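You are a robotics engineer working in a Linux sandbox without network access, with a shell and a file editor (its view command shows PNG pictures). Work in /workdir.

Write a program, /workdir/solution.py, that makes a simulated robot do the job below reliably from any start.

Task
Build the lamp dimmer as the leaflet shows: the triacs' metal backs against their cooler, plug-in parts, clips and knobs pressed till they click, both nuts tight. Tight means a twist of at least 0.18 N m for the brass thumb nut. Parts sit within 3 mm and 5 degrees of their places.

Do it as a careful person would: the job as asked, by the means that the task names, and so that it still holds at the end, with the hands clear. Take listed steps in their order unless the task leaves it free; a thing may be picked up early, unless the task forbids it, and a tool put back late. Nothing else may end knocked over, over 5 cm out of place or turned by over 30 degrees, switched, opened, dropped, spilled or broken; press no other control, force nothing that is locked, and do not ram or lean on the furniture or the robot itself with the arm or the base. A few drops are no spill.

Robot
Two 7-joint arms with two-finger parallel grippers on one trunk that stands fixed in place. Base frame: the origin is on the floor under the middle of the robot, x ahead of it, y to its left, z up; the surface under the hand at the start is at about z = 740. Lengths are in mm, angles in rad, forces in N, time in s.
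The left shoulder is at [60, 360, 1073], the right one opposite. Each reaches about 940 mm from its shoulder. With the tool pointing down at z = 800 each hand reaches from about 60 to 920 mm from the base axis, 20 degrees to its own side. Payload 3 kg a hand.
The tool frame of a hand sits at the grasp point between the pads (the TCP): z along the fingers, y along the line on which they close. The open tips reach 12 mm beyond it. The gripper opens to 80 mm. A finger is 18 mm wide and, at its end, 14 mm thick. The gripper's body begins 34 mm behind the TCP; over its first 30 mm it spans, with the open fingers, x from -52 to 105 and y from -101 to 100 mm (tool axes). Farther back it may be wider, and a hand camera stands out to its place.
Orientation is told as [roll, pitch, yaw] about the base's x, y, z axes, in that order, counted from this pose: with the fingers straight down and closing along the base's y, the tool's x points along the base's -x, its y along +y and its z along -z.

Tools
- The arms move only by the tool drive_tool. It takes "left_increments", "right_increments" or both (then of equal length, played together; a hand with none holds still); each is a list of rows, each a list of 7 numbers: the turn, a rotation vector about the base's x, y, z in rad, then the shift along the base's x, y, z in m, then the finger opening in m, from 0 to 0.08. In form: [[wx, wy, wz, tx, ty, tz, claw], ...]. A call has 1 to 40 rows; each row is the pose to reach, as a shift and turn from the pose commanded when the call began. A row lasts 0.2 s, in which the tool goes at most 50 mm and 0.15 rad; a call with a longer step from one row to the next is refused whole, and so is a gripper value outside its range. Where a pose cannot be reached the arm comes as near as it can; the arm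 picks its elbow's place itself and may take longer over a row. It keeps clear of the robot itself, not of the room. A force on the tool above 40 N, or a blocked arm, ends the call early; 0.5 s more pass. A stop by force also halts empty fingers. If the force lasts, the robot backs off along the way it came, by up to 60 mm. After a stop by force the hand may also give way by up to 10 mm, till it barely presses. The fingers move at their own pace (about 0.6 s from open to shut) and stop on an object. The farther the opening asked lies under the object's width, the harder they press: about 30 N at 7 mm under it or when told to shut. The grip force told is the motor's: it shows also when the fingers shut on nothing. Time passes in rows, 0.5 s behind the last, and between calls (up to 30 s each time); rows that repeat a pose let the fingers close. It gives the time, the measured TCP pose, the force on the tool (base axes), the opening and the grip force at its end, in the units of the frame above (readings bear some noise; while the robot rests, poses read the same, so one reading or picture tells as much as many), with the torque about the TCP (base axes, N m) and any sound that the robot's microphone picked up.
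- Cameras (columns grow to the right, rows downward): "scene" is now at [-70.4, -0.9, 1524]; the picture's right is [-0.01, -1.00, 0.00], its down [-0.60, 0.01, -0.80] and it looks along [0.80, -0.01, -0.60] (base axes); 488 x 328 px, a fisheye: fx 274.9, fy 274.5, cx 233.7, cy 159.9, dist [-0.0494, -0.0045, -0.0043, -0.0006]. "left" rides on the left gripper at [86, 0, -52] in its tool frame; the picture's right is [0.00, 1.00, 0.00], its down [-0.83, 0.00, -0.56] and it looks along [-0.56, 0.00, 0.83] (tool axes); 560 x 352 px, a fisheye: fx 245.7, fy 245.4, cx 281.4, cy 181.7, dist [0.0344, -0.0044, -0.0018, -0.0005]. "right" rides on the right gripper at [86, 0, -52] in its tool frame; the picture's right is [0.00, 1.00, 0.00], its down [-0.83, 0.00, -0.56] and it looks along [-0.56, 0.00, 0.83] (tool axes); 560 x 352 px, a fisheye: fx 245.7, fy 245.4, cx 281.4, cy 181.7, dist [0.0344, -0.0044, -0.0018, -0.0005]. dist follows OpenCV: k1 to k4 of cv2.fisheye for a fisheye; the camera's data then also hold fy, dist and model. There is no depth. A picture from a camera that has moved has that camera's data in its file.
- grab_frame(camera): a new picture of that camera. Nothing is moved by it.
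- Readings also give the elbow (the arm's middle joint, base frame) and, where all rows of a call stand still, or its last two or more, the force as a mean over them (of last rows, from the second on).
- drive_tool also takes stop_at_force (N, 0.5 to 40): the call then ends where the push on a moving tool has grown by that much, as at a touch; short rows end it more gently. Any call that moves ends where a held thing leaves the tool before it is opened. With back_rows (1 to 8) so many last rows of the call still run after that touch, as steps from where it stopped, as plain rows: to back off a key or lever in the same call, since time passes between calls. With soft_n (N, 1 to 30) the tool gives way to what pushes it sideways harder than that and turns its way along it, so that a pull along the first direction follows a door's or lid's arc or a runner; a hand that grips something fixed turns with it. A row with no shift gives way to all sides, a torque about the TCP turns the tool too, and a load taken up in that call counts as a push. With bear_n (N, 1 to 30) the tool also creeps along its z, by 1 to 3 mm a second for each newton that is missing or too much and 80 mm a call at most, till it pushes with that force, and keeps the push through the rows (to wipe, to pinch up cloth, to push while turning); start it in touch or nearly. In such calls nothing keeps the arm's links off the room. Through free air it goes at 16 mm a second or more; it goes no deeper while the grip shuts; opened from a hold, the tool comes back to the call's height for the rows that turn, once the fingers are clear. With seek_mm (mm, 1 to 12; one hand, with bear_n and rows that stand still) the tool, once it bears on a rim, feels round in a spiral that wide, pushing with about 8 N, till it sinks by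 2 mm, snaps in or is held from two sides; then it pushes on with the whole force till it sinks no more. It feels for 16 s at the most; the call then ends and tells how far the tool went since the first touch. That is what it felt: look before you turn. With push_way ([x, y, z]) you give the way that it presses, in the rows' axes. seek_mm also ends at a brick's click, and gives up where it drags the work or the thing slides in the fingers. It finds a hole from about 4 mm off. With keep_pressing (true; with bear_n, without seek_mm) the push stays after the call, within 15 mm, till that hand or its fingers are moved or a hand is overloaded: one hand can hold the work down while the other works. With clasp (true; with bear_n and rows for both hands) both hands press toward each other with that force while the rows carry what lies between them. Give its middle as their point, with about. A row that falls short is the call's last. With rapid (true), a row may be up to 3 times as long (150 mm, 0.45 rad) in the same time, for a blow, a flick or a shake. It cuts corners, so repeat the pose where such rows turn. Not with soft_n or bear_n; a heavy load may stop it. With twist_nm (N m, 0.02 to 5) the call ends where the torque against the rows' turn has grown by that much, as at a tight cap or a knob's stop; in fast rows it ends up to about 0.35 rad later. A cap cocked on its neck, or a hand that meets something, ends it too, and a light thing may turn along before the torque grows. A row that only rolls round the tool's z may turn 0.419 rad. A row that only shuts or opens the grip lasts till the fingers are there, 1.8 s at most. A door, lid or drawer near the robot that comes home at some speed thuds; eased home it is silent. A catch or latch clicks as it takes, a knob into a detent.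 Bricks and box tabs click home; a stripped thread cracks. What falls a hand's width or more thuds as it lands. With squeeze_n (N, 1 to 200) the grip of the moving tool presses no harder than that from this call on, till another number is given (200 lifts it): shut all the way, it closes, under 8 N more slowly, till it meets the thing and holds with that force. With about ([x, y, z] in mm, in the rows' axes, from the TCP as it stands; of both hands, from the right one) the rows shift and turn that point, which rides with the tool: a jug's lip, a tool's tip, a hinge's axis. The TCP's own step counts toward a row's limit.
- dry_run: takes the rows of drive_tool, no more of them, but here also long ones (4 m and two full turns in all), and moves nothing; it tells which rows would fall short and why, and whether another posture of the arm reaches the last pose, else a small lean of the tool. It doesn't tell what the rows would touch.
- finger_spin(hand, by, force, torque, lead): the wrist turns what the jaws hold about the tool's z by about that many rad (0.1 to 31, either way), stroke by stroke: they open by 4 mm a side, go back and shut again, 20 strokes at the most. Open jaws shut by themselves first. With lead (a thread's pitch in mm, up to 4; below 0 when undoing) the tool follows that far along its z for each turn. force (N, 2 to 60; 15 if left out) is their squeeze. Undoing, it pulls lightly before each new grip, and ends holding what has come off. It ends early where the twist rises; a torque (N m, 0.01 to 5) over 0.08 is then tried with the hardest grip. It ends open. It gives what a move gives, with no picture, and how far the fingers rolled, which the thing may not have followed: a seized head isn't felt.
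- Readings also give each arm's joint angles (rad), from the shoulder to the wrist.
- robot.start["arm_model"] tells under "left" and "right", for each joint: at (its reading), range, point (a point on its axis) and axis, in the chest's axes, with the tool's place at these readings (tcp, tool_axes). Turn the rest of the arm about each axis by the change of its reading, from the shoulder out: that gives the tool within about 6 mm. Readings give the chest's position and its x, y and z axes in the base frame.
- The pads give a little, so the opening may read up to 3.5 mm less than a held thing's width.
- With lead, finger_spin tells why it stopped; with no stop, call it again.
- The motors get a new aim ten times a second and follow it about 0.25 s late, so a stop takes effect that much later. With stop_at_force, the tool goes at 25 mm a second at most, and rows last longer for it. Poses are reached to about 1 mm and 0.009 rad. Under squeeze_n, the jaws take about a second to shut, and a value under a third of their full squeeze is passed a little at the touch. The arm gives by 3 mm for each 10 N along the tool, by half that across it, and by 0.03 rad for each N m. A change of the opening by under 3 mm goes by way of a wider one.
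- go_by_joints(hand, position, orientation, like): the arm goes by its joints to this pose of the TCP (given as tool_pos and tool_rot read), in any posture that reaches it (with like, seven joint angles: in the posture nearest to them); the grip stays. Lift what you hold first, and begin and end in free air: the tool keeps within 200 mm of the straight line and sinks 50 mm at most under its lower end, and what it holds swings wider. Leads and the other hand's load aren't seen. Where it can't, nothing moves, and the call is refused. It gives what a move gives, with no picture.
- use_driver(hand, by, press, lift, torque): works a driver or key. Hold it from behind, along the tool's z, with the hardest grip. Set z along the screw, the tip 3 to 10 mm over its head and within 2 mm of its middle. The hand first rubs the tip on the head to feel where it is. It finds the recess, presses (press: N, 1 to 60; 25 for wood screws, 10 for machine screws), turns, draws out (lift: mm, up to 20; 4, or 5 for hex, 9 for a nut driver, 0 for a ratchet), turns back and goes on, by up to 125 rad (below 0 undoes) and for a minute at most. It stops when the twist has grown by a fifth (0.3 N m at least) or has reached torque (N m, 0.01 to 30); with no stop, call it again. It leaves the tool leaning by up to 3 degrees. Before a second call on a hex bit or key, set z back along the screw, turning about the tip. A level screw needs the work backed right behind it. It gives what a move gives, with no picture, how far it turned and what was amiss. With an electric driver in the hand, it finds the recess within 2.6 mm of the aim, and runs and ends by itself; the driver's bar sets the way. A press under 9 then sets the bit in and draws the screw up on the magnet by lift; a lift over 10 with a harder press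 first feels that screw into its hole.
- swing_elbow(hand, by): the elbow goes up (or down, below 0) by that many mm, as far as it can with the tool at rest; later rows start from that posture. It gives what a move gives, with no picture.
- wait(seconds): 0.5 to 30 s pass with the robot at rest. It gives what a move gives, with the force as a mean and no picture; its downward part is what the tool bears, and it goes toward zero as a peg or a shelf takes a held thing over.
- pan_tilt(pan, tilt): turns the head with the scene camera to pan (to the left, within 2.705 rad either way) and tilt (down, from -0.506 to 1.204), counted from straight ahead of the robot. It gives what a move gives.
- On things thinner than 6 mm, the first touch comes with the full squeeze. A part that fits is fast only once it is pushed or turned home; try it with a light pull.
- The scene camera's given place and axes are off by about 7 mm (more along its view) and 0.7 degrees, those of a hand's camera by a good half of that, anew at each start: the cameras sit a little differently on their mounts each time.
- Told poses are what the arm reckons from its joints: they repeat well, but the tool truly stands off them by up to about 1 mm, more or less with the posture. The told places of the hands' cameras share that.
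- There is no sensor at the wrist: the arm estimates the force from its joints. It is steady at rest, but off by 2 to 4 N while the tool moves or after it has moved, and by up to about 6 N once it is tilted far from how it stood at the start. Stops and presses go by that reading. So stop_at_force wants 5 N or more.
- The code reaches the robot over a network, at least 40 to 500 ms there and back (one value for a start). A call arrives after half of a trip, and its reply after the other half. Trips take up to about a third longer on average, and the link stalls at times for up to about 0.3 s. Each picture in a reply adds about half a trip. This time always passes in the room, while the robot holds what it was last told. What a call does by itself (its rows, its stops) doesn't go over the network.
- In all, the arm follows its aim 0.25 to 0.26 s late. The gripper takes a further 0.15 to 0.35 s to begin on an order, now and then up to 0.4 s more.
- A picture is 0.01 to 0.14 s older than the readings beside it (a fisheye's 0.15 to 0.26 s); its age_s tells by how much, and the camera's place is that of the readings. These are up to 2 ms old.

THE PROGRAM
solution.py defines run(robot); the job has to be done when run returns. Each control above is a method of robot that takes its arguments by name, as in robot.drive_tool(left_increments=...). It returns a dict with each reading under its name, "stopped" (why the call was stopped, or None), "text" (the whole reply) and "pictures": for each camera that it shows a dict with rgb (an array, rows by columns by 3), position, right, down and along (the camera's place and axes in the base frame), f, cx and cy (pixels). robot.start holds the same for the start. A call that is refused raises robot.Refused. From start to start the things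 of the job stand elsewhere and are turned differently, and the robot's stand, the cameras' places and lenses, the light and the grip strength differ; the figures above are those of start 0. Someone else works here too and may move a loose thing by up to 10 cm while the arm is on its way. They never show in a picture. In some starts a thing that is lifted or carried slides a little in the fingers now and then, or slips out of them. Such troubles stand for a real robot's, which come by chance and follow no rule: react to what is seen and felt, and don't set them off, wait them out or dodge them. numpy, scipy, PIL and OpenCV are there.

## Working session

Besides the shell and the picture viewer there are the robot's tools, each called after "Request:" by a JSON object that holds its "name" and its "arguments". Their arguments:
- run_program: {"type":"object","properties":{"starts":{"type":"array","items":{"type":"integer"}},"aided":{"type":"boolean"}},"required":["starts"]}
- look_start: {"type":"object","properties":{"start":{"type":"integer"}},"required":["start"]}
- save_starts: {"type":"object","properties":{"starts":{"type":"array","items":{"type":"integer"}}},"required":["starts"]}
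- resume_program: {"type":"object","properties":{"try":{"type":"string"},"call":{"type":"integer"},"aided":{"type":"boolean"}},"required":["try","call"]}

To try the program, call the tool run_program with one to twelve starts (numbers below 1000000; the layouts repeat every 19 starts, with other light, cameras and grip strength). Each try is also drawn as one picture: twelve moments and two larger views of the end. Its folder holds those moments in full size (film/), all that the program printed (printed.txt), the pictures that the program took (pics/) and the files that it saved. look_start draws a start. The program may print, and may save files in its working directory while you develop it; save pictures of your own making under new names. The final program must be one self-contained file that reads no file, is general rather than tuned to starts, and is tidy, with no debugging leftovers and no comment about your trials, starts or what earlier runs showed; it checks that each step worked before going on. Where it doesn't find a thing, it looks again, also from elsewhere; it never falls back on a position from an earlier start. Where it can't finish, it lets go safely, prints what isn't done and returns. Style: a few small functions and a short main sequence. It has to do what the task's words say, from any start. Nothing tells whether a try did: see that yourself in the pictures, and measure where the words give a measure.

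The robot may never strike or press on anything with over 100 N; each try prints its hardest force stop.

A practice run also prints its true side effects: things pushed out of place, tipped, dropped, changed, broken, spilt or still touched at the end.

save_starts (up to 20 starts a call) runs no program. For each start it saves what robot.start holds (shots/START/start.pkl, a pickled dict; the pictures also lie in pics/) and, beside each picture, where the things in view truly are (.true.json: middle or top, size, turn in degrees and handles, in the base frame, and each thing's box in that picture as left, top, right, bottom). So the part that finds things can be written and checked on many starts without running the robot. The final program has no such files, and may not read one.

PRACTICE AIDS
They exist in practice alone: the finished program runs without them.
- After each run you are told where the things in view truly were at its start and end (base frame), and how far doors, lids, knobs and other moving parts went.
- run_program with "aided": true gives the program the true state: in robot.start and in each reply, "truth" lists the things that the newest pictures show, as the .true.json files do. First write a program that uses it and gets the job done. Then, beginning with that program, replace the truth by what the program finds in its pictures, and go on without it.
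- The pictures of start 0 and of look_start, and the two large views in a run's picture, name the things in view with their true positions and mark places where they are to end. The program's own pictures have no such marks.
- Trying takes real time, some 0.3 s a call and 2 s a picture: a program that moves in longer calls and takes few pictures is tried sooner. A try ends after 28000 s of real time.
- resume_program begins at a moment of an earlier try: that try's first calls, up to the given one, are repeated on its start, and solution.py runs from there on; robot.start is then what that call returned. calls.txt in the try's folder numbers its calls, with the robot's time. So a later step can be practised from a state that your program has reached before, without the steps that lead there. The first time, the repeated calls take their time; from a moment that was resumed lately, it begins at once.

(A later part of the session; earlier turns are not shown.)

```bash
cd /workdir; ls; wc -l src/*.py; ls runs | tail -20; cat dev/build.py
```

```text
dev
labels.pkl
pics
rep
runs
shots
solution.py
src
start0
tmp
   261 src/a_geom.py
   111 src/b_shapes.py
   134 src/c_vision.py
   214 src/d_kinds.py
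   116 src/d_search.py
   151 src/e_arm.py
   244 src/f_cell.py
   304 src/g_grips.py
   466 src/h_steps.py
  2001 total
017_start22
017_start25
017_start26
017_start28
017_start31
017_start53
018_start23
018_start24
018_start27
018_start35
018_start44
018_start45
018_start58
018_start70
019_start58
020_start35
021_start29
021_start36
021_start38
021_start40
import sys,glob,os
os.chdir('/workdir')
s=''.join(open(f).read() for f in sorted(glob.glob('src/*.py')))
if len(sys.argv)>1: s+=open('dev/record.py').read()+''.join(open('dev/'+f+'.py').read() for f in sys.argv[1:])
open('solution.py','w').write(s); compile(s,'solution.py','exec'); print(len(s.splitlines()),'lines')
```

```bash
cd /workdir; cat src/h_steps.py
```

```text
# ---------------------------------------------------------------- finding a part

def survey(cell, views, ruled_out=()):
    """Finds the loose parts anew, the large ones first."""
    cell.loose = []
    levels = (28, 38, 50) * bool(cell.built) + (85,) * any(part.shape is COVER for part in cell.built)
    for large in True, False:
        wanted = [kind for kind in missing(cell) if (kind.shape.radius > 40) == large]
        if wanted:
            cell.loose += spot(wanted, views, cell.things(), cell.ground, levels, ruled_out)


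def study(cell, part):
    """Looks at a part from several sides till its pose is certain; returns the views, or None if it is not there."""
    arm = cell.arms[int(apply(inv(cell.kit), part.middle[None])[0, 0] > 0)]
    cell.park(cell.other(arm))
    views, target = [], apply(part.T, part.shape.skin[0][::12])
    while len(views) < 5:
        cell.travel(arm, *cell.viewpoint(arm, target, 110 + part.shape.radius / 2, views))
        views.append(cell.look(arm))
        if len(views) > 1:
            best, *rivals = discover(part, views, cell.things(part), cell.ground.prior(part.shape))
            rivals = [rival for rival in rivals if rival.score > best.score - 120]
            if best.is_there and best.edge_fit > .42 and not rivals or not best.is_there and len(views) > 2:
                break
            if best.is_there:
                points, colours, _ = part.shape.skin
                telling = np.isin(colours, (COLOUR['pin'], COLOUR['metal']))
                target = np.vstack([apply(each.T, points[telling | ~telling.any()][::6]) for each in [best] + rivals])
                part.T = best.T
    if best.is_there:
        part.T = best.T
        return views


def find(cell, kind, afresh):
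    """A loose part of a kind, close views of it and its seat. The bench is searched again where a part is missing."""
    seats, ruled_out = np.array(cell.open_seats(kind)), []
    for shifted in None, 25, -25, 50:
        if shifted:
            survey(cell, [view for arm in cell.arms for view in sweep(cell, arm, shifted)], ruled_out)
        known = [part for part in cell.loose if part.kind is kind]
        known.sort(key=lambda part: apart(part.T, seats)[0].min())
        for part in known if shifted or len(known) == len(seats) and not afresh else []:
            views = study(cell, part)
            if views:
                return part, views, seats[apart(part.T, seats)[0].argmin()]
            cell.loose.remove(part)
            ruled_out.append(part)
            if not shifted:
                break
    raise Trouble(f'no {kind.name} is to be seen')


# ---------------------------------------------------------------- taking and leaving a part

def grasp(cell, part, grip, views=()):
    """From a pose behind the grip, closes in on the part under the camera's eye and takes hold."""
    arm = grip.arm
    cell.failed_grips.append(part.T @ grip.G)
    for back in 25, 0:
        views = [*views, cell.look(arm)]
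        seen = track(part, views[-1:], cell.things(part))
        if not (seen.is_there or seen.edge_fit > .45) or norm(seen.middle - part.middle) > 5:
            raise Trouble(f'the {part.kind.name} is not where it was')
        part.T = measure(part, views, cell.things(part), 1, 1.5)[0]
        goal, unloaded = part.T @ grip.G @ shift(z=-back), arm.force
        touched = arm.move(goal, stop_at_force=10, rest=1)['stopped']
        if touched and apart(arm.T, goal)[0] > 2:
            raise Trouble(f'the hand met something on its way to the {part.kind.name}')
    if not touched:
        arm.steer(goal)
    if touched or (unloaded - arm.force) @ goal[:3, 2] > 5:
        arm.move(arm.T @ shift(z=-.8), rest=1)
    arm.move(opening=0, squeeze_n=30)
    if not -4 < arm.width - grip.width < 2.5:
        raise Trouble(f'the fingers did not close on the {part.kind.name} as planned')
    cell.failed_grips.pop()
    arm.held, arm.grip, arm.pinch = part, inv(arm.T) @ part.T, grip.G[:3, 1]
    arm.grip[1, 3] = inv(grip.G)[1, 3]


def pick(cell, part, grip, views):
    arm = grip.arm
    cell.park(cell.other(arm))
    arm.move(opening=grip.opening)
    cell.travel(arm, grip.tool @ shift(z=-60))
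    grasp(cell, part, grip, [view for view in views if view.arm is arm])
    carry(arm, shift(z=25) @ arm.aim, shift(z=75) @ arm.aim, pace=15)


def carry(arm, *poses, **options):
    if arm.move(*poses, **options)['stopped']:
        raise Trouble(f'the {arm.held.kind.name} was not carried on: {arm.reply["stopped"]}')


def in_hand(cell, arm, views):
    """Measures how the part sits in the fingers; a small one is taken to lie square between the pads."""
    part, things = arm.held, cell.things(arm.held)
    seen = track(part, views, things, (1, .6, 1), (1.5, 2.5, 1.5), arm.T)
    if seen.fit < .62:
        twisted = track(part, views, things, 1.5, 6.)
        seen = twisted if twisted.fit > seen.fit + .1 else seen
    if seen.fit < .36:
        raise Trouble(f'the {part.kind.name} does not sit in the fingers as it did')
    lean = np.cross(seen.T[:3, :3] @ arm.pinch, arm.T[:3, 1])
    if part.shape.radius < 40 and norm(lean) < (.1 if part.shape is CHOKE else .3):
        seen.T = shift(*seen.middle) @ nudge([0, 0, 0, *lean]) @ shift(*-seen.middle) @ seen.T
        seen.T = measure(seen, views, things, (1, .6, 1), (.1, 1.2, .1), arm.T)[0]
    part.T, arm.grip = seen.T, inv(arm.T) @ seen.T


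def release(arm, opening, back=60):
    """Lets go and draws the hand back."""
    arm.held = None
    arm.move(opening=opening)
    arm.move(arm.aim @ shift(z=-20), arm.aim @ shift(z=-back), pace=20)


def shake_off(cell, arm):
    """Lets go of something that may be hooked on a finger, opening as wide as there is room for."""
    things, width = cell.fixed + cell.built + cell.other(arm).body(), round(arm.width)
    for back in 12, 48:
        roomy = [more for more in (22, 16, 10) if gaps(hand(min(width + more, 80)), arm.aim[None], things)[0] > .5]
        arm.held = None
        arm.move(opening=width + max(roomy, default=6))
        arm.move(arm.aim @ shift(z=-back), pace=15)


def hand_over(cell, part, first, second, places):
    """Passes the part to the other hand; returns that hand's grip."""
    giver, taker = first.arm, second.arm
    T, q_first, q_second = meeting(cell, part, first, second) or (None,) * 3
    if T is None:
        raise Trouble('the hands cannot meet')
    taker.move(opening=second.width + 8)
    cell.travel(giver, T @ first.G, q_first)
    waiting = T @ second.G @ shift(z=-65)
    cell.travel(taker, waiting, taker.solve(waiting[None], q_second)[0][0])
    in_hand(cell, giver, [cell.look(giver), cell.look(taker)])
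    near = [place.changed(cost=place.cost + apart(place.G, second.G)[1] / 10) for place in places
            if place.arm is taker and place.width == second.width and apart(place.G, second.G)[1] < 35]
    choices = pairings([first.changed(G=inv(giver.grip))], near)
    if not choices:
        raise Trouble(f'the {part.kind.name} cannot be handed over as it sits')
    second = choices[0][2]
    taker.move(part.T @ second.G @ shift(z=-50), rest=1)
    grasp(cell, part, second)
    release(giver, first.width + 8, 70)
    cell.park(giver)
    return second


def push(arm, depth, force):
    """Pushes straight down by up to a depth, or till a force is reached; tells whether something clicked."""
    reply = arm.move(shift(z=-depth) @ arm.aim, stop_at_force=force, pace=3, rest=2)
    return 'snap' in reply.get('heard', '')


def put_down(cell, arm, shunned=()):
    """Leaves the held part at a free place."""
    cell.park(cell.other(arm))
    tool = free_place(cell, arm, shunned)
    cell.travel(arm, shift(z=50) @ tool)
    if not arm.move(shift(z=5) @ tool, stop_at_force=7)['stopped']:
        push(arm, 33, 6)
    release(arm, arm.width + 8)


def hover(cell, arm, tool, opening):
    """Brings the hand, with the fingers at an opening, to well over a pose."""
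    cell.park(cell.other(arm))
    arm.move(opening=opening, squeeze_n=10)
    cell.travel(arm, shift(z=50) @ tool)


def reach_for(cell, arm, tool):
    """Brings the shut fingertips to just over a pose."""
    hover(cell, arm, tool, 0)
    arm.move(shift(z=12) @ tool, stop_at_force=10)


def shove(cell, part, arm, tool, step):
    """Pushes a part along the ground with the side of the shut fingertips."""
    way, far = unit(step[:3, 3]), norm(step[:3, 3])
    reach_for(cell, arm, tool)
    if not arm.move(tool, stop_at_force=8, pace=4, rest=1)['stopped']:
        arm.move(shift(*way * (far + 3)) @ tool, stop_at_force=9, pace=2.5)
    gone = max(norm((arm.T - tool)[:2, 3]) - 4, 0)
    arm.move(shift(*-2 * way) @ arm.aim, shift(*-2 * way[:2], 50) @ arm.aim, pace=15)
    part.T = shift(*way * gone) @ part.T
    if gone < far - 3:
        cell.blocked_pushes.append((part.middle, way))


def set_aside(cell, part, views=None, shunned=()):
    """Lifts a part to a free place."""
    views = views or study(cell, part)
    for grip in pick_options(cell, part, least_gap=-.9)[:1] if views else []:
        pick(cell, part, grip, views)
        put_down(cell, grip.arm, shunned)


def remedies(cell, part, views):
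    """The ways to free a part in a tight spot, with their costs: to lift it, to push it or to move a neighbour."""
    found = [(grip.cost, set_aside, part, views) for grip in pick_options(cell, part, least_gap=-.9)[:1]]
    if found and found[0][0] < 6:
        return found
    for arm, tool, step in itertools.islice(ways_out(cell, part), 0 if part.kind.large else 12):
        blocked = sum(norm(place - part.middle) < 8 and way @ unit(step[:3, 3]) > .8
                      for place, way in cell.blocked_pushes)
        cost = 3 + 8 * blocked + norm(step[:3, 3]) / 60 + pick_cost(cell, part, step @ part.T)
        found.append((cost, shove, part, arm, tool, step))
    near = [(gaps(part.shape, part.T[None], [other], 130)[0], other) for other in cell.loose if other is not part]
    for gap, other in sorted(near, key=lambda pair: pair[0] - 60 * pair[1].kind.large)[:3]:
        if gap < 130 and pick_cost(cell, other, other.T) < 20:
            found.append((3 + gap / 60 + pick_cost(cell, part, part.T, other), set_aside, other, None, [part]))
    return found


def make_room(cell, part, views):
    """Tries one of the best remedies for a part that cannot be taken as it lies."""
    choices = sorted(remedies(cell, part, views), key=lambda choice: choice[0] + 2 * RANDOM.random())
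    for _, remedy, *details in choices[:1]:
        remedy(cell, *details)


# ---------------------------------------------------------------- seating a part

def registered(cell, arm):
    """A new view whose camera pose is corrected on the board, or on the kit while the board is not in."""
    view, mark = cell.look(arm), (cell.built + cell.fixed)[0]
    others = cell.things(mark) + view.hands
    step, _ = adjust(lambda step: [(view, view.T @ nudge(step), mark, others)], [1] * 3 + [.005] * 3, (5, 3, 2, 2))
    view.T = view.T @ nudge(step)
    return view


def bring(cell, arm, seat):
    """Carries the part to just over its seat; returns the arms whose cameras can watch it there."""
    part, watcher, entry = arm.held, cell.other(arm), arm.held.kind.entry
    cell.travel(arm, shift(z=entry + 35) @ seat @ inv(arm.grip))
    in_hand(cell, arm, [cell.look(arm)])
    if gaps(hand(round(arm.width)), (seat @ inv(arm.grip))[None], cell.things(part))[0] < -1.5:
        raise Trouble(f'the {part.kind.name} has slid too far in the fingers')
    carry(arm, shift(z=entry + 8) @ seat @ inv(arm.grip), stop_at_force=10)
    points = part.shape.skin[0][::4]
    x, _, z = apply(arm.grip, points).T
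    way = [Thing(thing.shape, shift(z=up) @ thing.T)
           for thing in arm.body() + [part] for up in (-entry - 8, -entry / 2, 45 - entry)]
    watcher.move(opening=80)
    try:
        cell.travel(watcher, *cell.viewpoint(watcher, apply(part.T, points[(np.abs(x) > 9) | (z > 12)][::2]),
                                             110 + part.shape.radius / 2, along=arm.T[:3, 1], avoid=way))
        return cell.arms
    except Trouble:
        cell.park(watcher)
        return [arm]


def line_up(cell, arm, eyes, goal):
    """Brings the held part exactly to a pose, watched by the cameras of some arms."""
    for _ in range(3):
        in_hand(cell, arm, [registered(cell, each) for each in eyes])
        mm, degrees = apart(arm.held.T, goal)
        arm.steer(goal @ inv(arm.grip))
        if mm < 1.2 and degrees < 2:
            break


def insert(cell, arm, eyes, seat):
    """Lowers the held part into its seat, feeling for the way in where it catches; tells whether it clicked."""
    part, kind = arm.held, arm.held.kind
    enough = kind.entry - (3 if kind.clicks else 1.5) if kind.fastened else 2.5

    def left():
        return part.T[2, 3] - seat[2, 3]

    for _ in range(3):
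        line_up(cell, arm, eyes, shift(z=kind.entry + 5) @ seat)
        clicked = push(arm, left() + 2, 7) | (kind.clicks and push(arm, left() + 4, 15))
        caught = not clicked and left() > enough
        if caught:
            clicked = 'snap' in arm.move(bear_n=12, seek_mm=3, push_way=[0, 0, -1], rest=4).get('heard', '')
            clicked |= push(arm, left() + 2, 12 if kind.clicks else 7)
        if kind.clicks and not clicked and -3 < left() < enough:
            clicked = push(arm, left() + 8, 28)
        if not clicked and (caught or kind.clicks):
            in_hand(cell, arm, [registered(cell, each) for each in eyes])
        if clicked or height_in_seat(part, seat) < enough:
            return clicked
        carry(arm, shift(z=kind.entry + 5 - left()) @ arm.aim, pace=8)
    raise Trouble(f'the {kind.name} does not go in')


def height_in_seat(part, seat):
    """How far a part that has found its seat still stands over it; infinite if it lies beside it or askew."""
    off = part.middle - apply(seat, part.shape.middle[None])[0]
    askew = apart(part.T @ part.kind.same, seat)[1].min() > (15 if part.kind.folds > 2 else 10)
    return np.inf if askew or norm(off[:2]) > 3 or not -4 < off[2] < part.kind.entry + 2 else off[2]


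def press_home(cell, part, seat):
    """Presses on the part with the shut fingertips; it has to click, or to lie as low as it can."""
    part.pressed = True
    for arm, tool in touches(cell, part, fingertips(top_of(Part(part.kind, seat))))[:1]:
        reach_for(cell, arm, tool)
        clicked = push(arm, 16, 15) or push(arm, 12, 28)
        left = arm.T[2, 3] - tool[2, 3]
        arm.move(shift(z=50) @ arm.aim)
        if abs(left) < (3.5 if clicked else 2):
            return
    raise Trouble(f'the {part.kind.name} cannot be pressed home')


def tighten(cell, arm, part, seat):
    """Runs the nut down its stud till the twist stops it; the tool is set upright over the stud for each run.

    The fingers may slip on a tight nut at the higher torque, so past the thread's end the lower one is asked."""
    cell.park(cell.other(arm))
    left = 2 * np.pi * (part.T[2, 3] - seat[2, 3] + 2)
    arm.held, height = None, arm.T[2, 3] - seat[2, 3] if arm.held else 17
    for _ in range(9):
        place = seat[:2, 3] + np.clip((arm.T - seat)[:2, 3], -.7, .7)
        arm.steer(pose([*place, seat[2, 3] + height], upright(arm.T)[:3, :3]), squeeze_n=200)
        reply = arm.read(cell.robot.finger_spin(hand=arm.side, by=float(np.clip(left, 4, 12)), force=25,
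                                                torque=.32 if left > 0 else .23, lead=1))
        arm.aim, height, left = arm.T, 17, left - float(reply['fingers rolled'])
        arm.move(opening=38)
        if left < 18 and any(word in (reply['stopped'] or '') for word in ('twist', 'too hard')):
            return
    raise Trouble('the nut does not get tight')


def put_in(cell, part, views, seat):
    """Takes a part, turns it upright if need be and puts it into its seat; tells whether it is fast there."""
    places = seat_options(cell, part, seat)
    first, grip = plan(cell, part, places) or (None, None)
    if not first:
        make_room(cell, part, views)
        raise Trouble(f'the {part.kind.name} had no room to be taken')
    pick(cell, part, first, views)
    if grip.arm is not first.arm:
        grip = hand_over(cell, part, first, grip, places)
    arm, eyes = grip.arm, bring(cell, grip.arm, grip.seat)
    fast, part.pressed = insert(cell, arm, eyes, grip.seat), False
    if part.shape is NUT:
        tighten(cell, arm, part, seat)
        part.T, eyes, fast = seat, [arm], True
    release(arm, max(grip.opening, arm.opening))
    seen = track(part, [registered(cell, each) for each in eyes], cell.things(part))
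    part.T = seen.T
    if not seen.is_there or np.isinf(height_in_seat(part, seat)):
        raise Trouble(f'the {part.kind.name} did not stay in its seat')
    return fast


def fasten(cell, part, seat):
    """Gets a part home that stands loose in its seat."""
    if part.kind.clicks:
        return press_home(cell, part, seat)
    for grip in seat_options(cell, part, seat)[:1]:
        hover(cell, grip.arm, grip.tool, 38)
        tighten(cell, grip.arm, part, seat)
        return release(grip.arm, 38)
    raise Trouble('the nut is out of reach')


def square_up(cell, part, seat):
    """Turns a seated part straight by closing the fingers on it as it ought to sit."""
    for grip in seat_options(cell, part, seat)[:1]:
        hover(cell, grip.arm, grip.tool, grip.opening)
        if not grip.arm.move(grip.tool, stop_at_force=8, pace=10)['stopped']:
            grip.arm.steer(grip.tool)
            grip.arm.move(opening=0, squeeze_n=30)
        release(grip.arm, grip.opening)


def seat_part(cell, part, views, seat):
    """Sees to it that a part is fast in its seat."""
    standing = height_in_seat(part, seat) < (99 if part.kind.fastened else 2.5) and not part.pressed
    fast = not standing and put_in(cell, part, views, seat)
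    low = height_in_seat(part, seat) < 2.8
    if part.kind.fastened and not (fast and low):
        fasten(cell, part, seat)
    elif not low:
        raise Trouble(f'the {part.kind.name} is not all the way down')
    if part.shape is CLIP and apart(upright(part.T) @ part.kind.same, seat)[1].min() > 3.5:
        square_up(cell, part, seat)
    part.T, part.pressed = part.T if part.shape is BOARD else seat, False
    cell.loose.remove(part)
    cell.built.append(part)


# ---------------------------------------------------------------- the job

def clear_hands(cell):
    """Gets both hands empty and out of the way."""
    for arm in sorted(cell.arms, key=lambda arm: arm.held is not None):
        arm.move()
        if arm.held and (arm.width < 2 or arm.squeeze < 5):
            cell.loose = [part for part in cell.loose if part is not arm.held]
            arm.held = None
        if arm.held and not cell.other(arm).held:
            carry(arm, shift(z=max(cell.kit[2, 3] + 100 - lowest(arm.held, arm.held.T), 0)) @ arm.aim, pace=15)
            put_down(cell, arm)
        elif arm.held or arm.squeeze > 5 and arm.width > 2:
            shake_off(cell, arm)
        elif arm.room(arm.q[None], cell.obstacles(arm))[0] < 20:
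            release(arm, arm.opening if arm.width > 2 else 0)
        cell.park(arm)


def build_in(cell, kind):
    """Seats one part of a kind, starting again after each mishap."""
    for attempt in range(ATTEMPTS):
        try:
            if attempt:
                clear_hands(cell)
            return seat_part(cell, *find(cell, kind, afresh=attempt % 4 == 3))
        except (Trouble, cell.robot.Refused) as trouble:
            print(f'Starting again with the {kind.name}: {trouble}')
    raise Trouble(f'a {kind.name} could not be built in')


def doubt_clicked_parts(cell):
    """After the pop of something coming loose, counts the clicked parts that lie on top as loose again."""
    if any(arm.heard_pop for arm in cell.arms):
        for part in [part for part in cell.built if part.kind.clicks and touches(cell, part, fingertips(top_of(part)))]:
            cell.built.remove(part)
            cell.loose.append(part)
    for arm in cell.arms:
        arm.heard_pop = False


def missing(cell):
    """The kinds of the parts that are not yet built in, in the leaflet's order."""
    return [kind for kind in KINDS.values() for _ in cell.open_seats(kind)]


def leave(cell):
    """Ends with empty hands; what cannot be carried to a free place is set down where it is."""
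    try:
        clear_hands(cell)
    except (Trouble, cell.robot.Refused):
        for arm in cell.arms:
            if arm.held:
                arm.move(shift(z=-300) @ arm.aim, stop_at_force=6)
                release(arm, arm.width + 8)


def run(robot):
    cell = Cell(robot)
    try:
        survey(cell, get_bearings(cell))
        for _ in range(3 * len(missing(cell))):
            if missing(cell):
                build_in(cell, missing(cell)[0])
                doubt_clicked_parts(cell)
    except (Trouble, robot.Refused) as trouble:
        print(f'Giving up, as {trouble}.')
    leave(cell)
    if missing(cell):
        print('Not built in:', ', '.join(kind.name for kind in missing(cell)))
```

```bash
cd /workdir; cat src/g_grips.py
```

```text
# ---------------------------------------------------------------- choosing grips

def across(axis, middle, size, turned=np.eye(4), cost=0.):
    """A block of a part that the fingers can take across one of its axes."""
    T = {'x': turn('z', -90), 'y': np.eye(4), 'z': turn('x', 90)}[axis]
    return shift(*middle) @ turned @ T, np.abs(T[:3, :3].T @ size), cost


HOLDS = dict(
    board=[across('y', (0, -11, 4.6), (60, 10.3, 9))]
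    + [hold for s in BOTH for hold in (across('x', (58 * s, -4, 4.6), (12.3, 27, 9)),
                                       across('y', (22 * s, 26, 7), (21, 9.2, 14)))],
    cover=[across('y', (0, 5, 88), (66, 12, 10)), across('x', (0, 5, 81), (67, 12, 24), cost=2)],
    cooler=[across('y', (0, 0, 23), (20, 24, 16)), across('x', (0, 2, 23), (19.5, 20, 16), cost=.5),
            across('z', (0, -10.5, 25), (90, 3, 20))]
    + [hold for s in BOTH for hold in (
        across('x', (42 * s, 1.5, 7), (8, 21, 14)), across('y', (40 * s, 0, 23), (12, 24, 16)),
        across('y', (42 * s, 1.5, 7), (8, 21, 14)), across('x', (39.6 * s, 2, 23), (12.8, 20, 16)))],
    triac=[across(axis, (0, 0, 10.5), (16, 5, 21)) for axis in 'xy'],
    clip=[across(axis, (0, 0, 20.3), (14, 5.3, 10)) for axis in 'xy']
    + [across(axis, (0, 0, 7), (14, 13.6, 14), cost=3) for axis in 'xy'],
    choke=[across('x', (0, 0, 16), (11, 21, 21)), across('y', (0, 0, 1.6), (15, 28, 3)),
           across('z', (0, 0, 14.2), (11, 9, 28.6), cost=5)]
    + [across('y', (0, 0, 16), (10, 25, 7), turn('x', a)) for a in range(-45, 46, 15)],
    fuse=[across(axis, (0, 0, 9), (24, 10, 18)) for axis in 'xyz'],
    capacitor=[across(axis, (0, 0, 9.5), (26, 10, 19)) for axis in 'xyz'],
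    nut=[across('y', (0, 0, 10), (7, 26, 10))],
    knob=[across('y', (0, 0, 8.5), (7, 23, 17))])


@functools.lru_cache(maxsize=None)
def grips(kind):
    """The ways to hold a kind of part: the tool's poses in its frame, the widths, and how poor each hold is."""
    rows = []
    for H, (a, width, b), extra in HOLDS[kind.name]:
        face = np.stack(np.meshgrid(np.arange(.5 - a / 2, a / 2), 0, np.arange(.5 - b / 2, b / 2)), -1).reshape(-1, 3)
        flips = (0, 180) if kind.folds == 1 or H[2, 1] > .9 else (0,)
        for angle in range(0, 360, 10):
            T = H @ turn('y', angle)
            (x, _, z), weight = apply(turn('y', -angle), face).T, apply(inv(T), kind.mark[None])[0]
            for aside in np.arange(-int(x.max() / 4), int(x.max() / 4) + 1) * 4.:
                under = np.abs(x - aside) < 8.3
                for depth in (3.4, 5, 7, 9, 12, 16):
                    tips = z[under].min() + depth
                    touch = np.c_[x, z][under & (z < tips - 1) & (z > tips - 17)]
                    if len(touch) > 20 and tips < z.max() + 9:
                        lever = norm(np.r_[touch.mean(0), 0] - weight[[0, 2, 1]]) / np.sqrt(kind.shape.radius)
                        cost = extra + 4 / norm(touch.std(0)) + 40 / len(touch) + .3 * lever
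                        cost += abs(aside - touch[:, 0].mean()) / 12
                        tool = T @ shift(aside, 0, tips - 12.1)
                        rows += [(tool @ turn('z', flip), round(width), cost) for flip in flips]
    G, width, cost = (np.array(column) for column in zip(*rows))
    paths = G[:, None] @ [shift(z=-back) for back in (-.8, 10)]
    free = clearance(paths, width + 3, [Thing(kind.shape, np.eye(4))]) > .6
    return G[free], width[free], cost[free]


def clearance(paths, openings, things, limit=5.):
    """The least gap between the things and the hand along each path of tool poses."""
    gap = np.full(len(paths), float(limit))
    for opening, step in itertools.product(np.unique(openings), range(paths.shape[1])):
        rows = np.flatnonzero((openings == opening) & (gap > -1))
        if len(rows):
            gap[rows] = np.minimum(gap[rows], gaps(hand(int(opening)), paths[rows, step], things, limit))
    return gap


def tilt(tools):
    return np.degrees(np.arccos(np.clip(-tools[..., 2, 2], -1, 1)))


class Grip:
    """An arm, the pose of its tool in the part's frame, the part's width there, and where the tool is to go."""

    def __init__(self, arm, G, width, cost=0., tool=None, number=None, opening=None):
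        self.arm, self.G, self.width, self.cost, self.tool, self.number = arm, G, width, cost, tool, number
        self.opening = opening or width + 8

    def changed(self, **values):
        return Grip(**{**vars(self), **values})

    @property
    def seat(self):
        return self.tool @ inv(self.G)


def options(cell, part, T, lifts, most_tilt, favoured=(), least_gap=1.):
    """The grips with which the arms can come to a part at a pose, and lift it from there; best first."""
    G, width, cost = grips(part.kind)
    number, things = np.tile(np.arange(len(G)), part.kind.folds), cell.things(part)
    G, width = (part.kind.same[:, None] @ G).reshape(-1, 4, 4), width[number]
    tools = T @ G
    cost = cost[number] + (tilt(tools) / 40) ** 2 + .3 * RANDOM.random(len(G))
    cost[tilt(tools) > most_tilt] = np.inf
    cost[apply(tools, hand(20).corners)[..., 2].min(1) < cell.kit[2, 3] - 7.5] = np.inf
    for failed in cell.failed_grips:
        cost += 3 * ((apart(tools, failed)[0] < 10) & (np.abs(tools[:, :3, 1] @ failed[:3, 1]) > .95))
    rows = np.argsort(cost - 3 * np.isin(number, favoured))[:min(np.isfinite(cost).sum(), 1400)]
    paths = np.concatenate([tools[rows, None] @ [shift(z=-back) for back in (0, 12, 30, 60)],
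                            [shift(z=up) for up in lifts] @ tools[rows, None]], 1)
    gap = clearance(paths, width[rows] + 4, things, 6)
    rows, paths, gap = (values[gap > least_gap] for values in (rows, paths, gap))
    roomy = clearance(paths, width[rows] + 9, things, 2) >= np.minimum(gap, 2)
    cost[rows] += np.where(gap > 1, 4 / np.maximum(gap, 1), 8 - 4 * gap) - .6 * roomy
    found = []
    for arm in cell.arms if len(rows) else []:
        q, strain = arm.solve(tools[rows])
        strain += arm.solve(shift(z=max(lifts)) @ tools[rows], q)[1] + arm.solve(tools[rows] @ shift(z=-60), q)[1]
        strain[gaps(LINK, arm.links(q), things, 12).reshape(len(q), -1).min(1) < 12] = np.inf
        found += [Grip(arm, G[k], width[k], cost[k] + more / 6, tools[k], number[k], width[k] + 4 + 5 * wide)
                  for k, more, wide in zip(rows, strain, roomy) if np.isfinite(more)]
    return sorted(found, key=lambda grip: grip.cost)


def pick_options(cell, part, favoured=(), least_gap=1.):
    return options(cell, part, part.T, (30, 70), 55, favoured, least_gap)


def seat_options(cell, part, seat):
    """All grips from which an arm can seat the part, each with the tool's best pose at the seat."""
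    found = options(cell, part, seat, (10, 22, part.kind.entry + 35), 2 if part.shape is NUT else 45)
    best = {(grip.arm, grip.number): grip for grip in found[::-1]}
    return [grip.changed(G=same @ grip.G) for grip in best.values() for same in part.kind.same]


def between_hands(pairs):
    """For pairs of grips: the least gap when either hand opens and backs off while the other holds the part."""
    gap, backs = np.full(len(pairs), 6.), [shift(z=-back) for back in (0, 18, 45)]
    for order in pairs, [pair[::-1] for pair in pairs]:
        paths = np.array([inv(holding.G) @ leaving.G for holding, leaving in order])[:, None] @ backs
        held, opened = np.array([(holding.width, leaving.width + 8) for holding, leaving in order]).T
        for width in np.unique(held):
            rows = np.flatnonzero((held == width) & (gap > 0))
            holder = Thing(hand(int(width)), np.eye(4))
            gap[rows] = np.minimum(gap[rows], clearance(paths[rows], opened[rows], [holder], 6))
    return gap


def pairings(firsts, seconds, worst=np.inf):
    """The pairs of grips in which one hand can take the part from the other, with their costs; best first."""
    if not firsts or not seconds:
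        return []
    a, b = (np.array([[*grip.G[:3, 2], grip.cost, grip.arm.sign] for grip in each]) for each in (firsts, seconds))
    facing = a[:, :3] @ b[:, :3].T
    cost = a[:, 3, None] + b[:, 3] + 2 + 3 * np.clip(facing + .5, 0, 1)
    cost[(facing > -.1) | (a[:, 4, None] == b[:, 4])] = np.inf
    rows, found = np.flatnonzero(cost + 1 < worst), []
    rows = rows[np.argsort(cost.ravel()[rows] + 1.2 * np.log(RANDOM.random(len(rows))))][:12000]
    for chunk in np.split(rows, range(1000, len(rows), 1000)) if len(rows) else []:
        pairs = [(firsts[row // len(seconds)], seconds[row % len(seconds)]) for row in chunk]
        found += [(total + 8 / gap - 1, *pair)
                  for total, gap, pair in zip(cost.ravel()[chunk], between_hands(pairs), pairs) if gap > 1.5]
        if len(found) > 150:
            break
    return sorted((pairing for pairing in found if pairing[0] < worst), key=lambda pairing: pairing[0])


def meeting(cell, part, first, second):
    """The part's pose at which both arms can hold it, with their joint angles, or None.

    It lies low over the mat, and if possible beside the base, from where nothing falls off the table."""
    left, right = (grip.G[:3, 2] for grip in sorted((first, second), key=lambda grip: -grip.arm.sign))
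    y = unit(right - left)
    x = unit(np.cross(y, -(left + right) + [.001, .002, .003]))
    level = inv(pose(part.shape.middle, np.c_[x, y, np.cross(x, y)]))
    turns = np.array([turn('z', yaw) @ turn('x', roll) @ turn('y', pitch) @ level
                      for yaw in (-35, 0, 35) for roll in (-20, 0, 20) for pitch in range(0, 360, 30)])
    places = np.array([(x, y, z) for x, y in ((-190, -30), (190, -30), (0, -115)) for z in (140., 210.)])
    poses = np.vstack([pose(place) @ turns for place in apply(cell.kit, places)])
    cost = places[:, 2] / 70 - places[:, 1] / 30 + norm(apply(cell.kit, places) - part.middle) / 500
    cost, angles = np.repeat(cost, len(turns)), []
    for grip in first, second:
        q, strain = grip.arm.solve(poses @ grip.G)
        backed_off, more = grip.arm.solve(poses @ grip.G @ shift(z=-70), q)
        cost += strain + more + tilt(poses @ grip.G) / 45
        angles.append(np.stack([q, backed_off], 1))
    for k in np.argsort(cost)[:min(np.isfinite(cost).sum(), 120)]:
        (a, b), (qa, qb) = (first.arm, second.arm), (q[k] for q in angles)
        things = cell.things(part)
        if min(a.room(qa, things + [Thing(LINK, T) for T in b.links(qb[:1])], load=False).min(),
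               b.room(qb, things + [Thing(LINK, T) for T in a.links(qa[:1])], load=False).min()) >= 20:
            return poses[k], qa[0], qb[0]


def plan(cell, part, places):
    """The firm grip that takes a part and the grip that seats it, which may be the other hand's; or None."""
    best = {(place.arm, place.number): place for place in places}
    picks = [pick for pick in pick_options(cell, part, [place.number for place in places])
             if grips(part.kind)[2][pick.number] < 7]
    direct = [(pick.cost + best[pick.arm, pick.number].cost, pick, best[pick.arm, pick.number])
              for pick in picks if (pick.arm, pick.number) in best]
    cost, pick, place = min(direct, key=lambda choice: choice[0], default=(np.inf, None, None))
    for _, first, second in pairings(picks[:600], [] if part.kind.large else places, cost - 2)[:60:4]:
        if meeting(cell, part, first, second):
            return first, second
    return pick and (pick, place.changed(G=pick.G))


# ---------------------------------------------------------------- choosing free places

@functools.lru_cache(maxsize=None)
def hand_room(radius):
    """The space that a hand needs to take a part of some size."""
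    return Shape([drum(0, 0, 2 * radius, 3, 45, 'hand', faint=True),
                  drum(0, 0, min(5 * radius, 210), 45, 150, 'hand', faint=True)], 50)


def lowest(part, T):
    return apply(T, part.shape.corners)[..., 2].min(-1)


def freedom(cell, part, poses):
    """A mark for how much room a hand would have round the part at each pose."""
    feet = np.array([shift(*(T @ shift(*part.shape.middle))[:2, 3], lowest(part, T)) for T in poses])
    rings = sum(gaps(hand_room(round(part.shape.radius) + more), feet, cell.things(part), 1) > 0
                for more in (0, 5, 10, 16, 22))
    return rings + gaps(part.shape, poses, [other for other in cell.loose if other is not part], 60) / 30


def free_place(cell, arm, shunned=()):
    """The tool's pose at which the held part hangs just over a free place, far from some shunned things."""
    part, things, large = arm.held, cell.obstacles(arm), arm.held.kind.large
    lie = upright(part.T) if large else part.T if tilt(arm.T) < 35 else DOWN @ arm.grip
    lie = pose(axes=lie[:3, :3]) @ shift(*-part.shape.middle)
    xs = range(-450, 451, 25) if part.shape is COVER else range(-340, 341, 20)
    ys = range(-110, 141, 25) if part.shape is COVER else range(-132, 116, 19)
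    spots = apply(cell.kit, np.array([(x, y, 0.) for x in xs for y in ys] * 2))
    poses = np.array([shift(*spot) @ turn('z', RANDOM.uniform(-1, 1) * (50 if large else 100)) @ lie for spot in spots])
    poses[:, 2, 3] += cell.kit[2, 3] - lowest(part, poses)
    reach = np.max([norm(spots - each.pivots[0]) for each in ([arm] if large else cell.arms)], 0)
    cost = norm(spots - part.middle) / 400 + reach / 140 - freedom(cell, part, poses)
    cost -= gaps(part.shape, poses, shunned, 170) / 20
    cost += 8 * (gaps(part.shape, shift(z=2) @ poses, things, 1) < 0)
    for each in [] if large else cell.arms:
        cost += 6 * np.isinf(each.solve(np.array([shift(*spot) @ shift(z=110) @ DOWN for spot in spots]))[1])
    cost[apply(inv(cell.kit) @ poses, part.shape.corners)[..., 1].min(1) < -195] = np.inf
    poses = shift(z=18 if large else 8) @ poses
    q, strain = arm.solve(poses @ inv(arm.grip))
    cost = np.where(arm.room(q, things, 3) >= 2, cost + strain / 2, np.inf)
    if np.isinf(cost.min()):
        raise Trouble(f'no place to put the {part.kind.name} down')
    return poses[cost.argmin()] @ inv(arm.grip)


def fingertips(point):
    """Poses of the tool, turned and leaning in all ways, in which the shut fingertips are at a point."""
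    return np.array([shift(*point) @ turn('z', yaw) @ turn('y', lean) @ DOWN @ shift(z=-12.1)
                     for yaw in range(0, 360, 15) for lean in (0, -12, 12, -25, 25)])


def touches(cell, part, tools, step=np.eye(4)):
    """The arms and those of the poses to which the shut fingers can come down and then make a step; best first."""
    ways = [np.eye(4) + (step - np.eye(4)) * share for share in np.linspace(0, 1, int(norm(step[:3, 3]) / 10) + 2)]
    ways += [shift(z=up) @ way for up in (15, 50) for way in (ways[0], step)]
    gap, found = clearance(np.array(ways) @ tools[:, None], np.zeros(len(tools)), cell.things(part)), []
    tools, gap = tools[gap > 1], gap[gap > 1]
    for arm in cell.arms if len(tools) else []:
        q, strain = arm.solve(tools)
        strain += arm.solve(step @ tools, q)[1] + arm.solve(shift(z=50) @ tools, q)[1]
        cost = strain / 6 + tilt(tools) / 12 + 3 / gap
        found += [(cost[k], arm, tools[k]) for k in np.flatnonzero(np.isfinite(cost))]
    return [touch[1:] for touch in sorted(found, key=lambda touch: touch[0])]


def top_of(part):
    """The point of a part's upper side that lies over its coloured body."""
    above = part.mark + [0, 0, 100]
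    return above - [0, 0, min(cast([part], above, np.array([[0., 0, -1]]))[0][0], 100)]


def beside(part, way, height):
    """Poses of the tool in which the shut fingertips stand close behind a part, to push it along a way."""
    points = apply(part.T, part.shape.wire) - part.mark
    points = points[(np.abs(np.cross(points, way)[:, 2]) < 16) & (points[:, 2] + part.mark[2] > height - 2)]
    tools = fingertips([*(part.mark + way * (points @ way).min(initial=0))[:2], height])
    tools[:, :3, 3] -= way * (np.abs(way @ tools[:, :3, :2]) @ [9, 14] + 3.5)[:, None]
    return tools[gaps(hand(0), tools, [part]) > 2]


def ways_out(cell, part):
    """Arms, poses of their tools and steps with which the fingertips can push a part; to roomy places first."""
    steps = np.array([turn('z', way) @ shift(far) @ turn('z', -way)
                      for way in range(0, 360, 20) for far in (8, 15, 30, 50, 80)])
    paths = np.eye(4) + (steps[:, None] - np.eye(4)) * np.linspace(0, 1, 9)[:, None, None]
    poses = (shift(z=3) @ paths @ part.T).reshape(-1, 4, 4)
    gap = gaps(part.shape, poses, cell.things(part), 1).reshape(len(steps), -1)
    scrape = np.clip(np.minimum(gap[:, 0], 0) - gap.min(1), 0, None)
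    gain = freedom(cell, part, steps @ part.T) - scrape + 2 * RANDOM.random(len(steps))
    x, y, _ = apply(inv(cell.kit) @ steps, part.middle[None])[:, 0].T
    good = (y > min(y.mean() - 5, -175)) & (np.abs(x) < 480) & (scrape < 4)
    heights = np.arange(lowest(part, part.T) + 2, apply(part.T, part.shape.corners)[:, 2].max() - 2, 2.5)
    for step in steps[good][np.argsort(-gain[good])]:
        found = (touch for height in heights
                 for touch in touches(cell, part, beside(part, unit(step[:3, 3]), height), step))
        yield from ((*touch, step) for touch in itertools.islice(found, 1))


def pick_cost(cell, part, T, gone=None):
    """What the best grip would cost if the part lay at a pose and a neighbour were gone."""
    imagined = copy.copy(cell)
    imagined.loose = [other for other in cell.loose if other not in (part, gone)]
    return min((grip.cost for grip in pick_options(imagined, Part(part.kind, T))), default=20)
```

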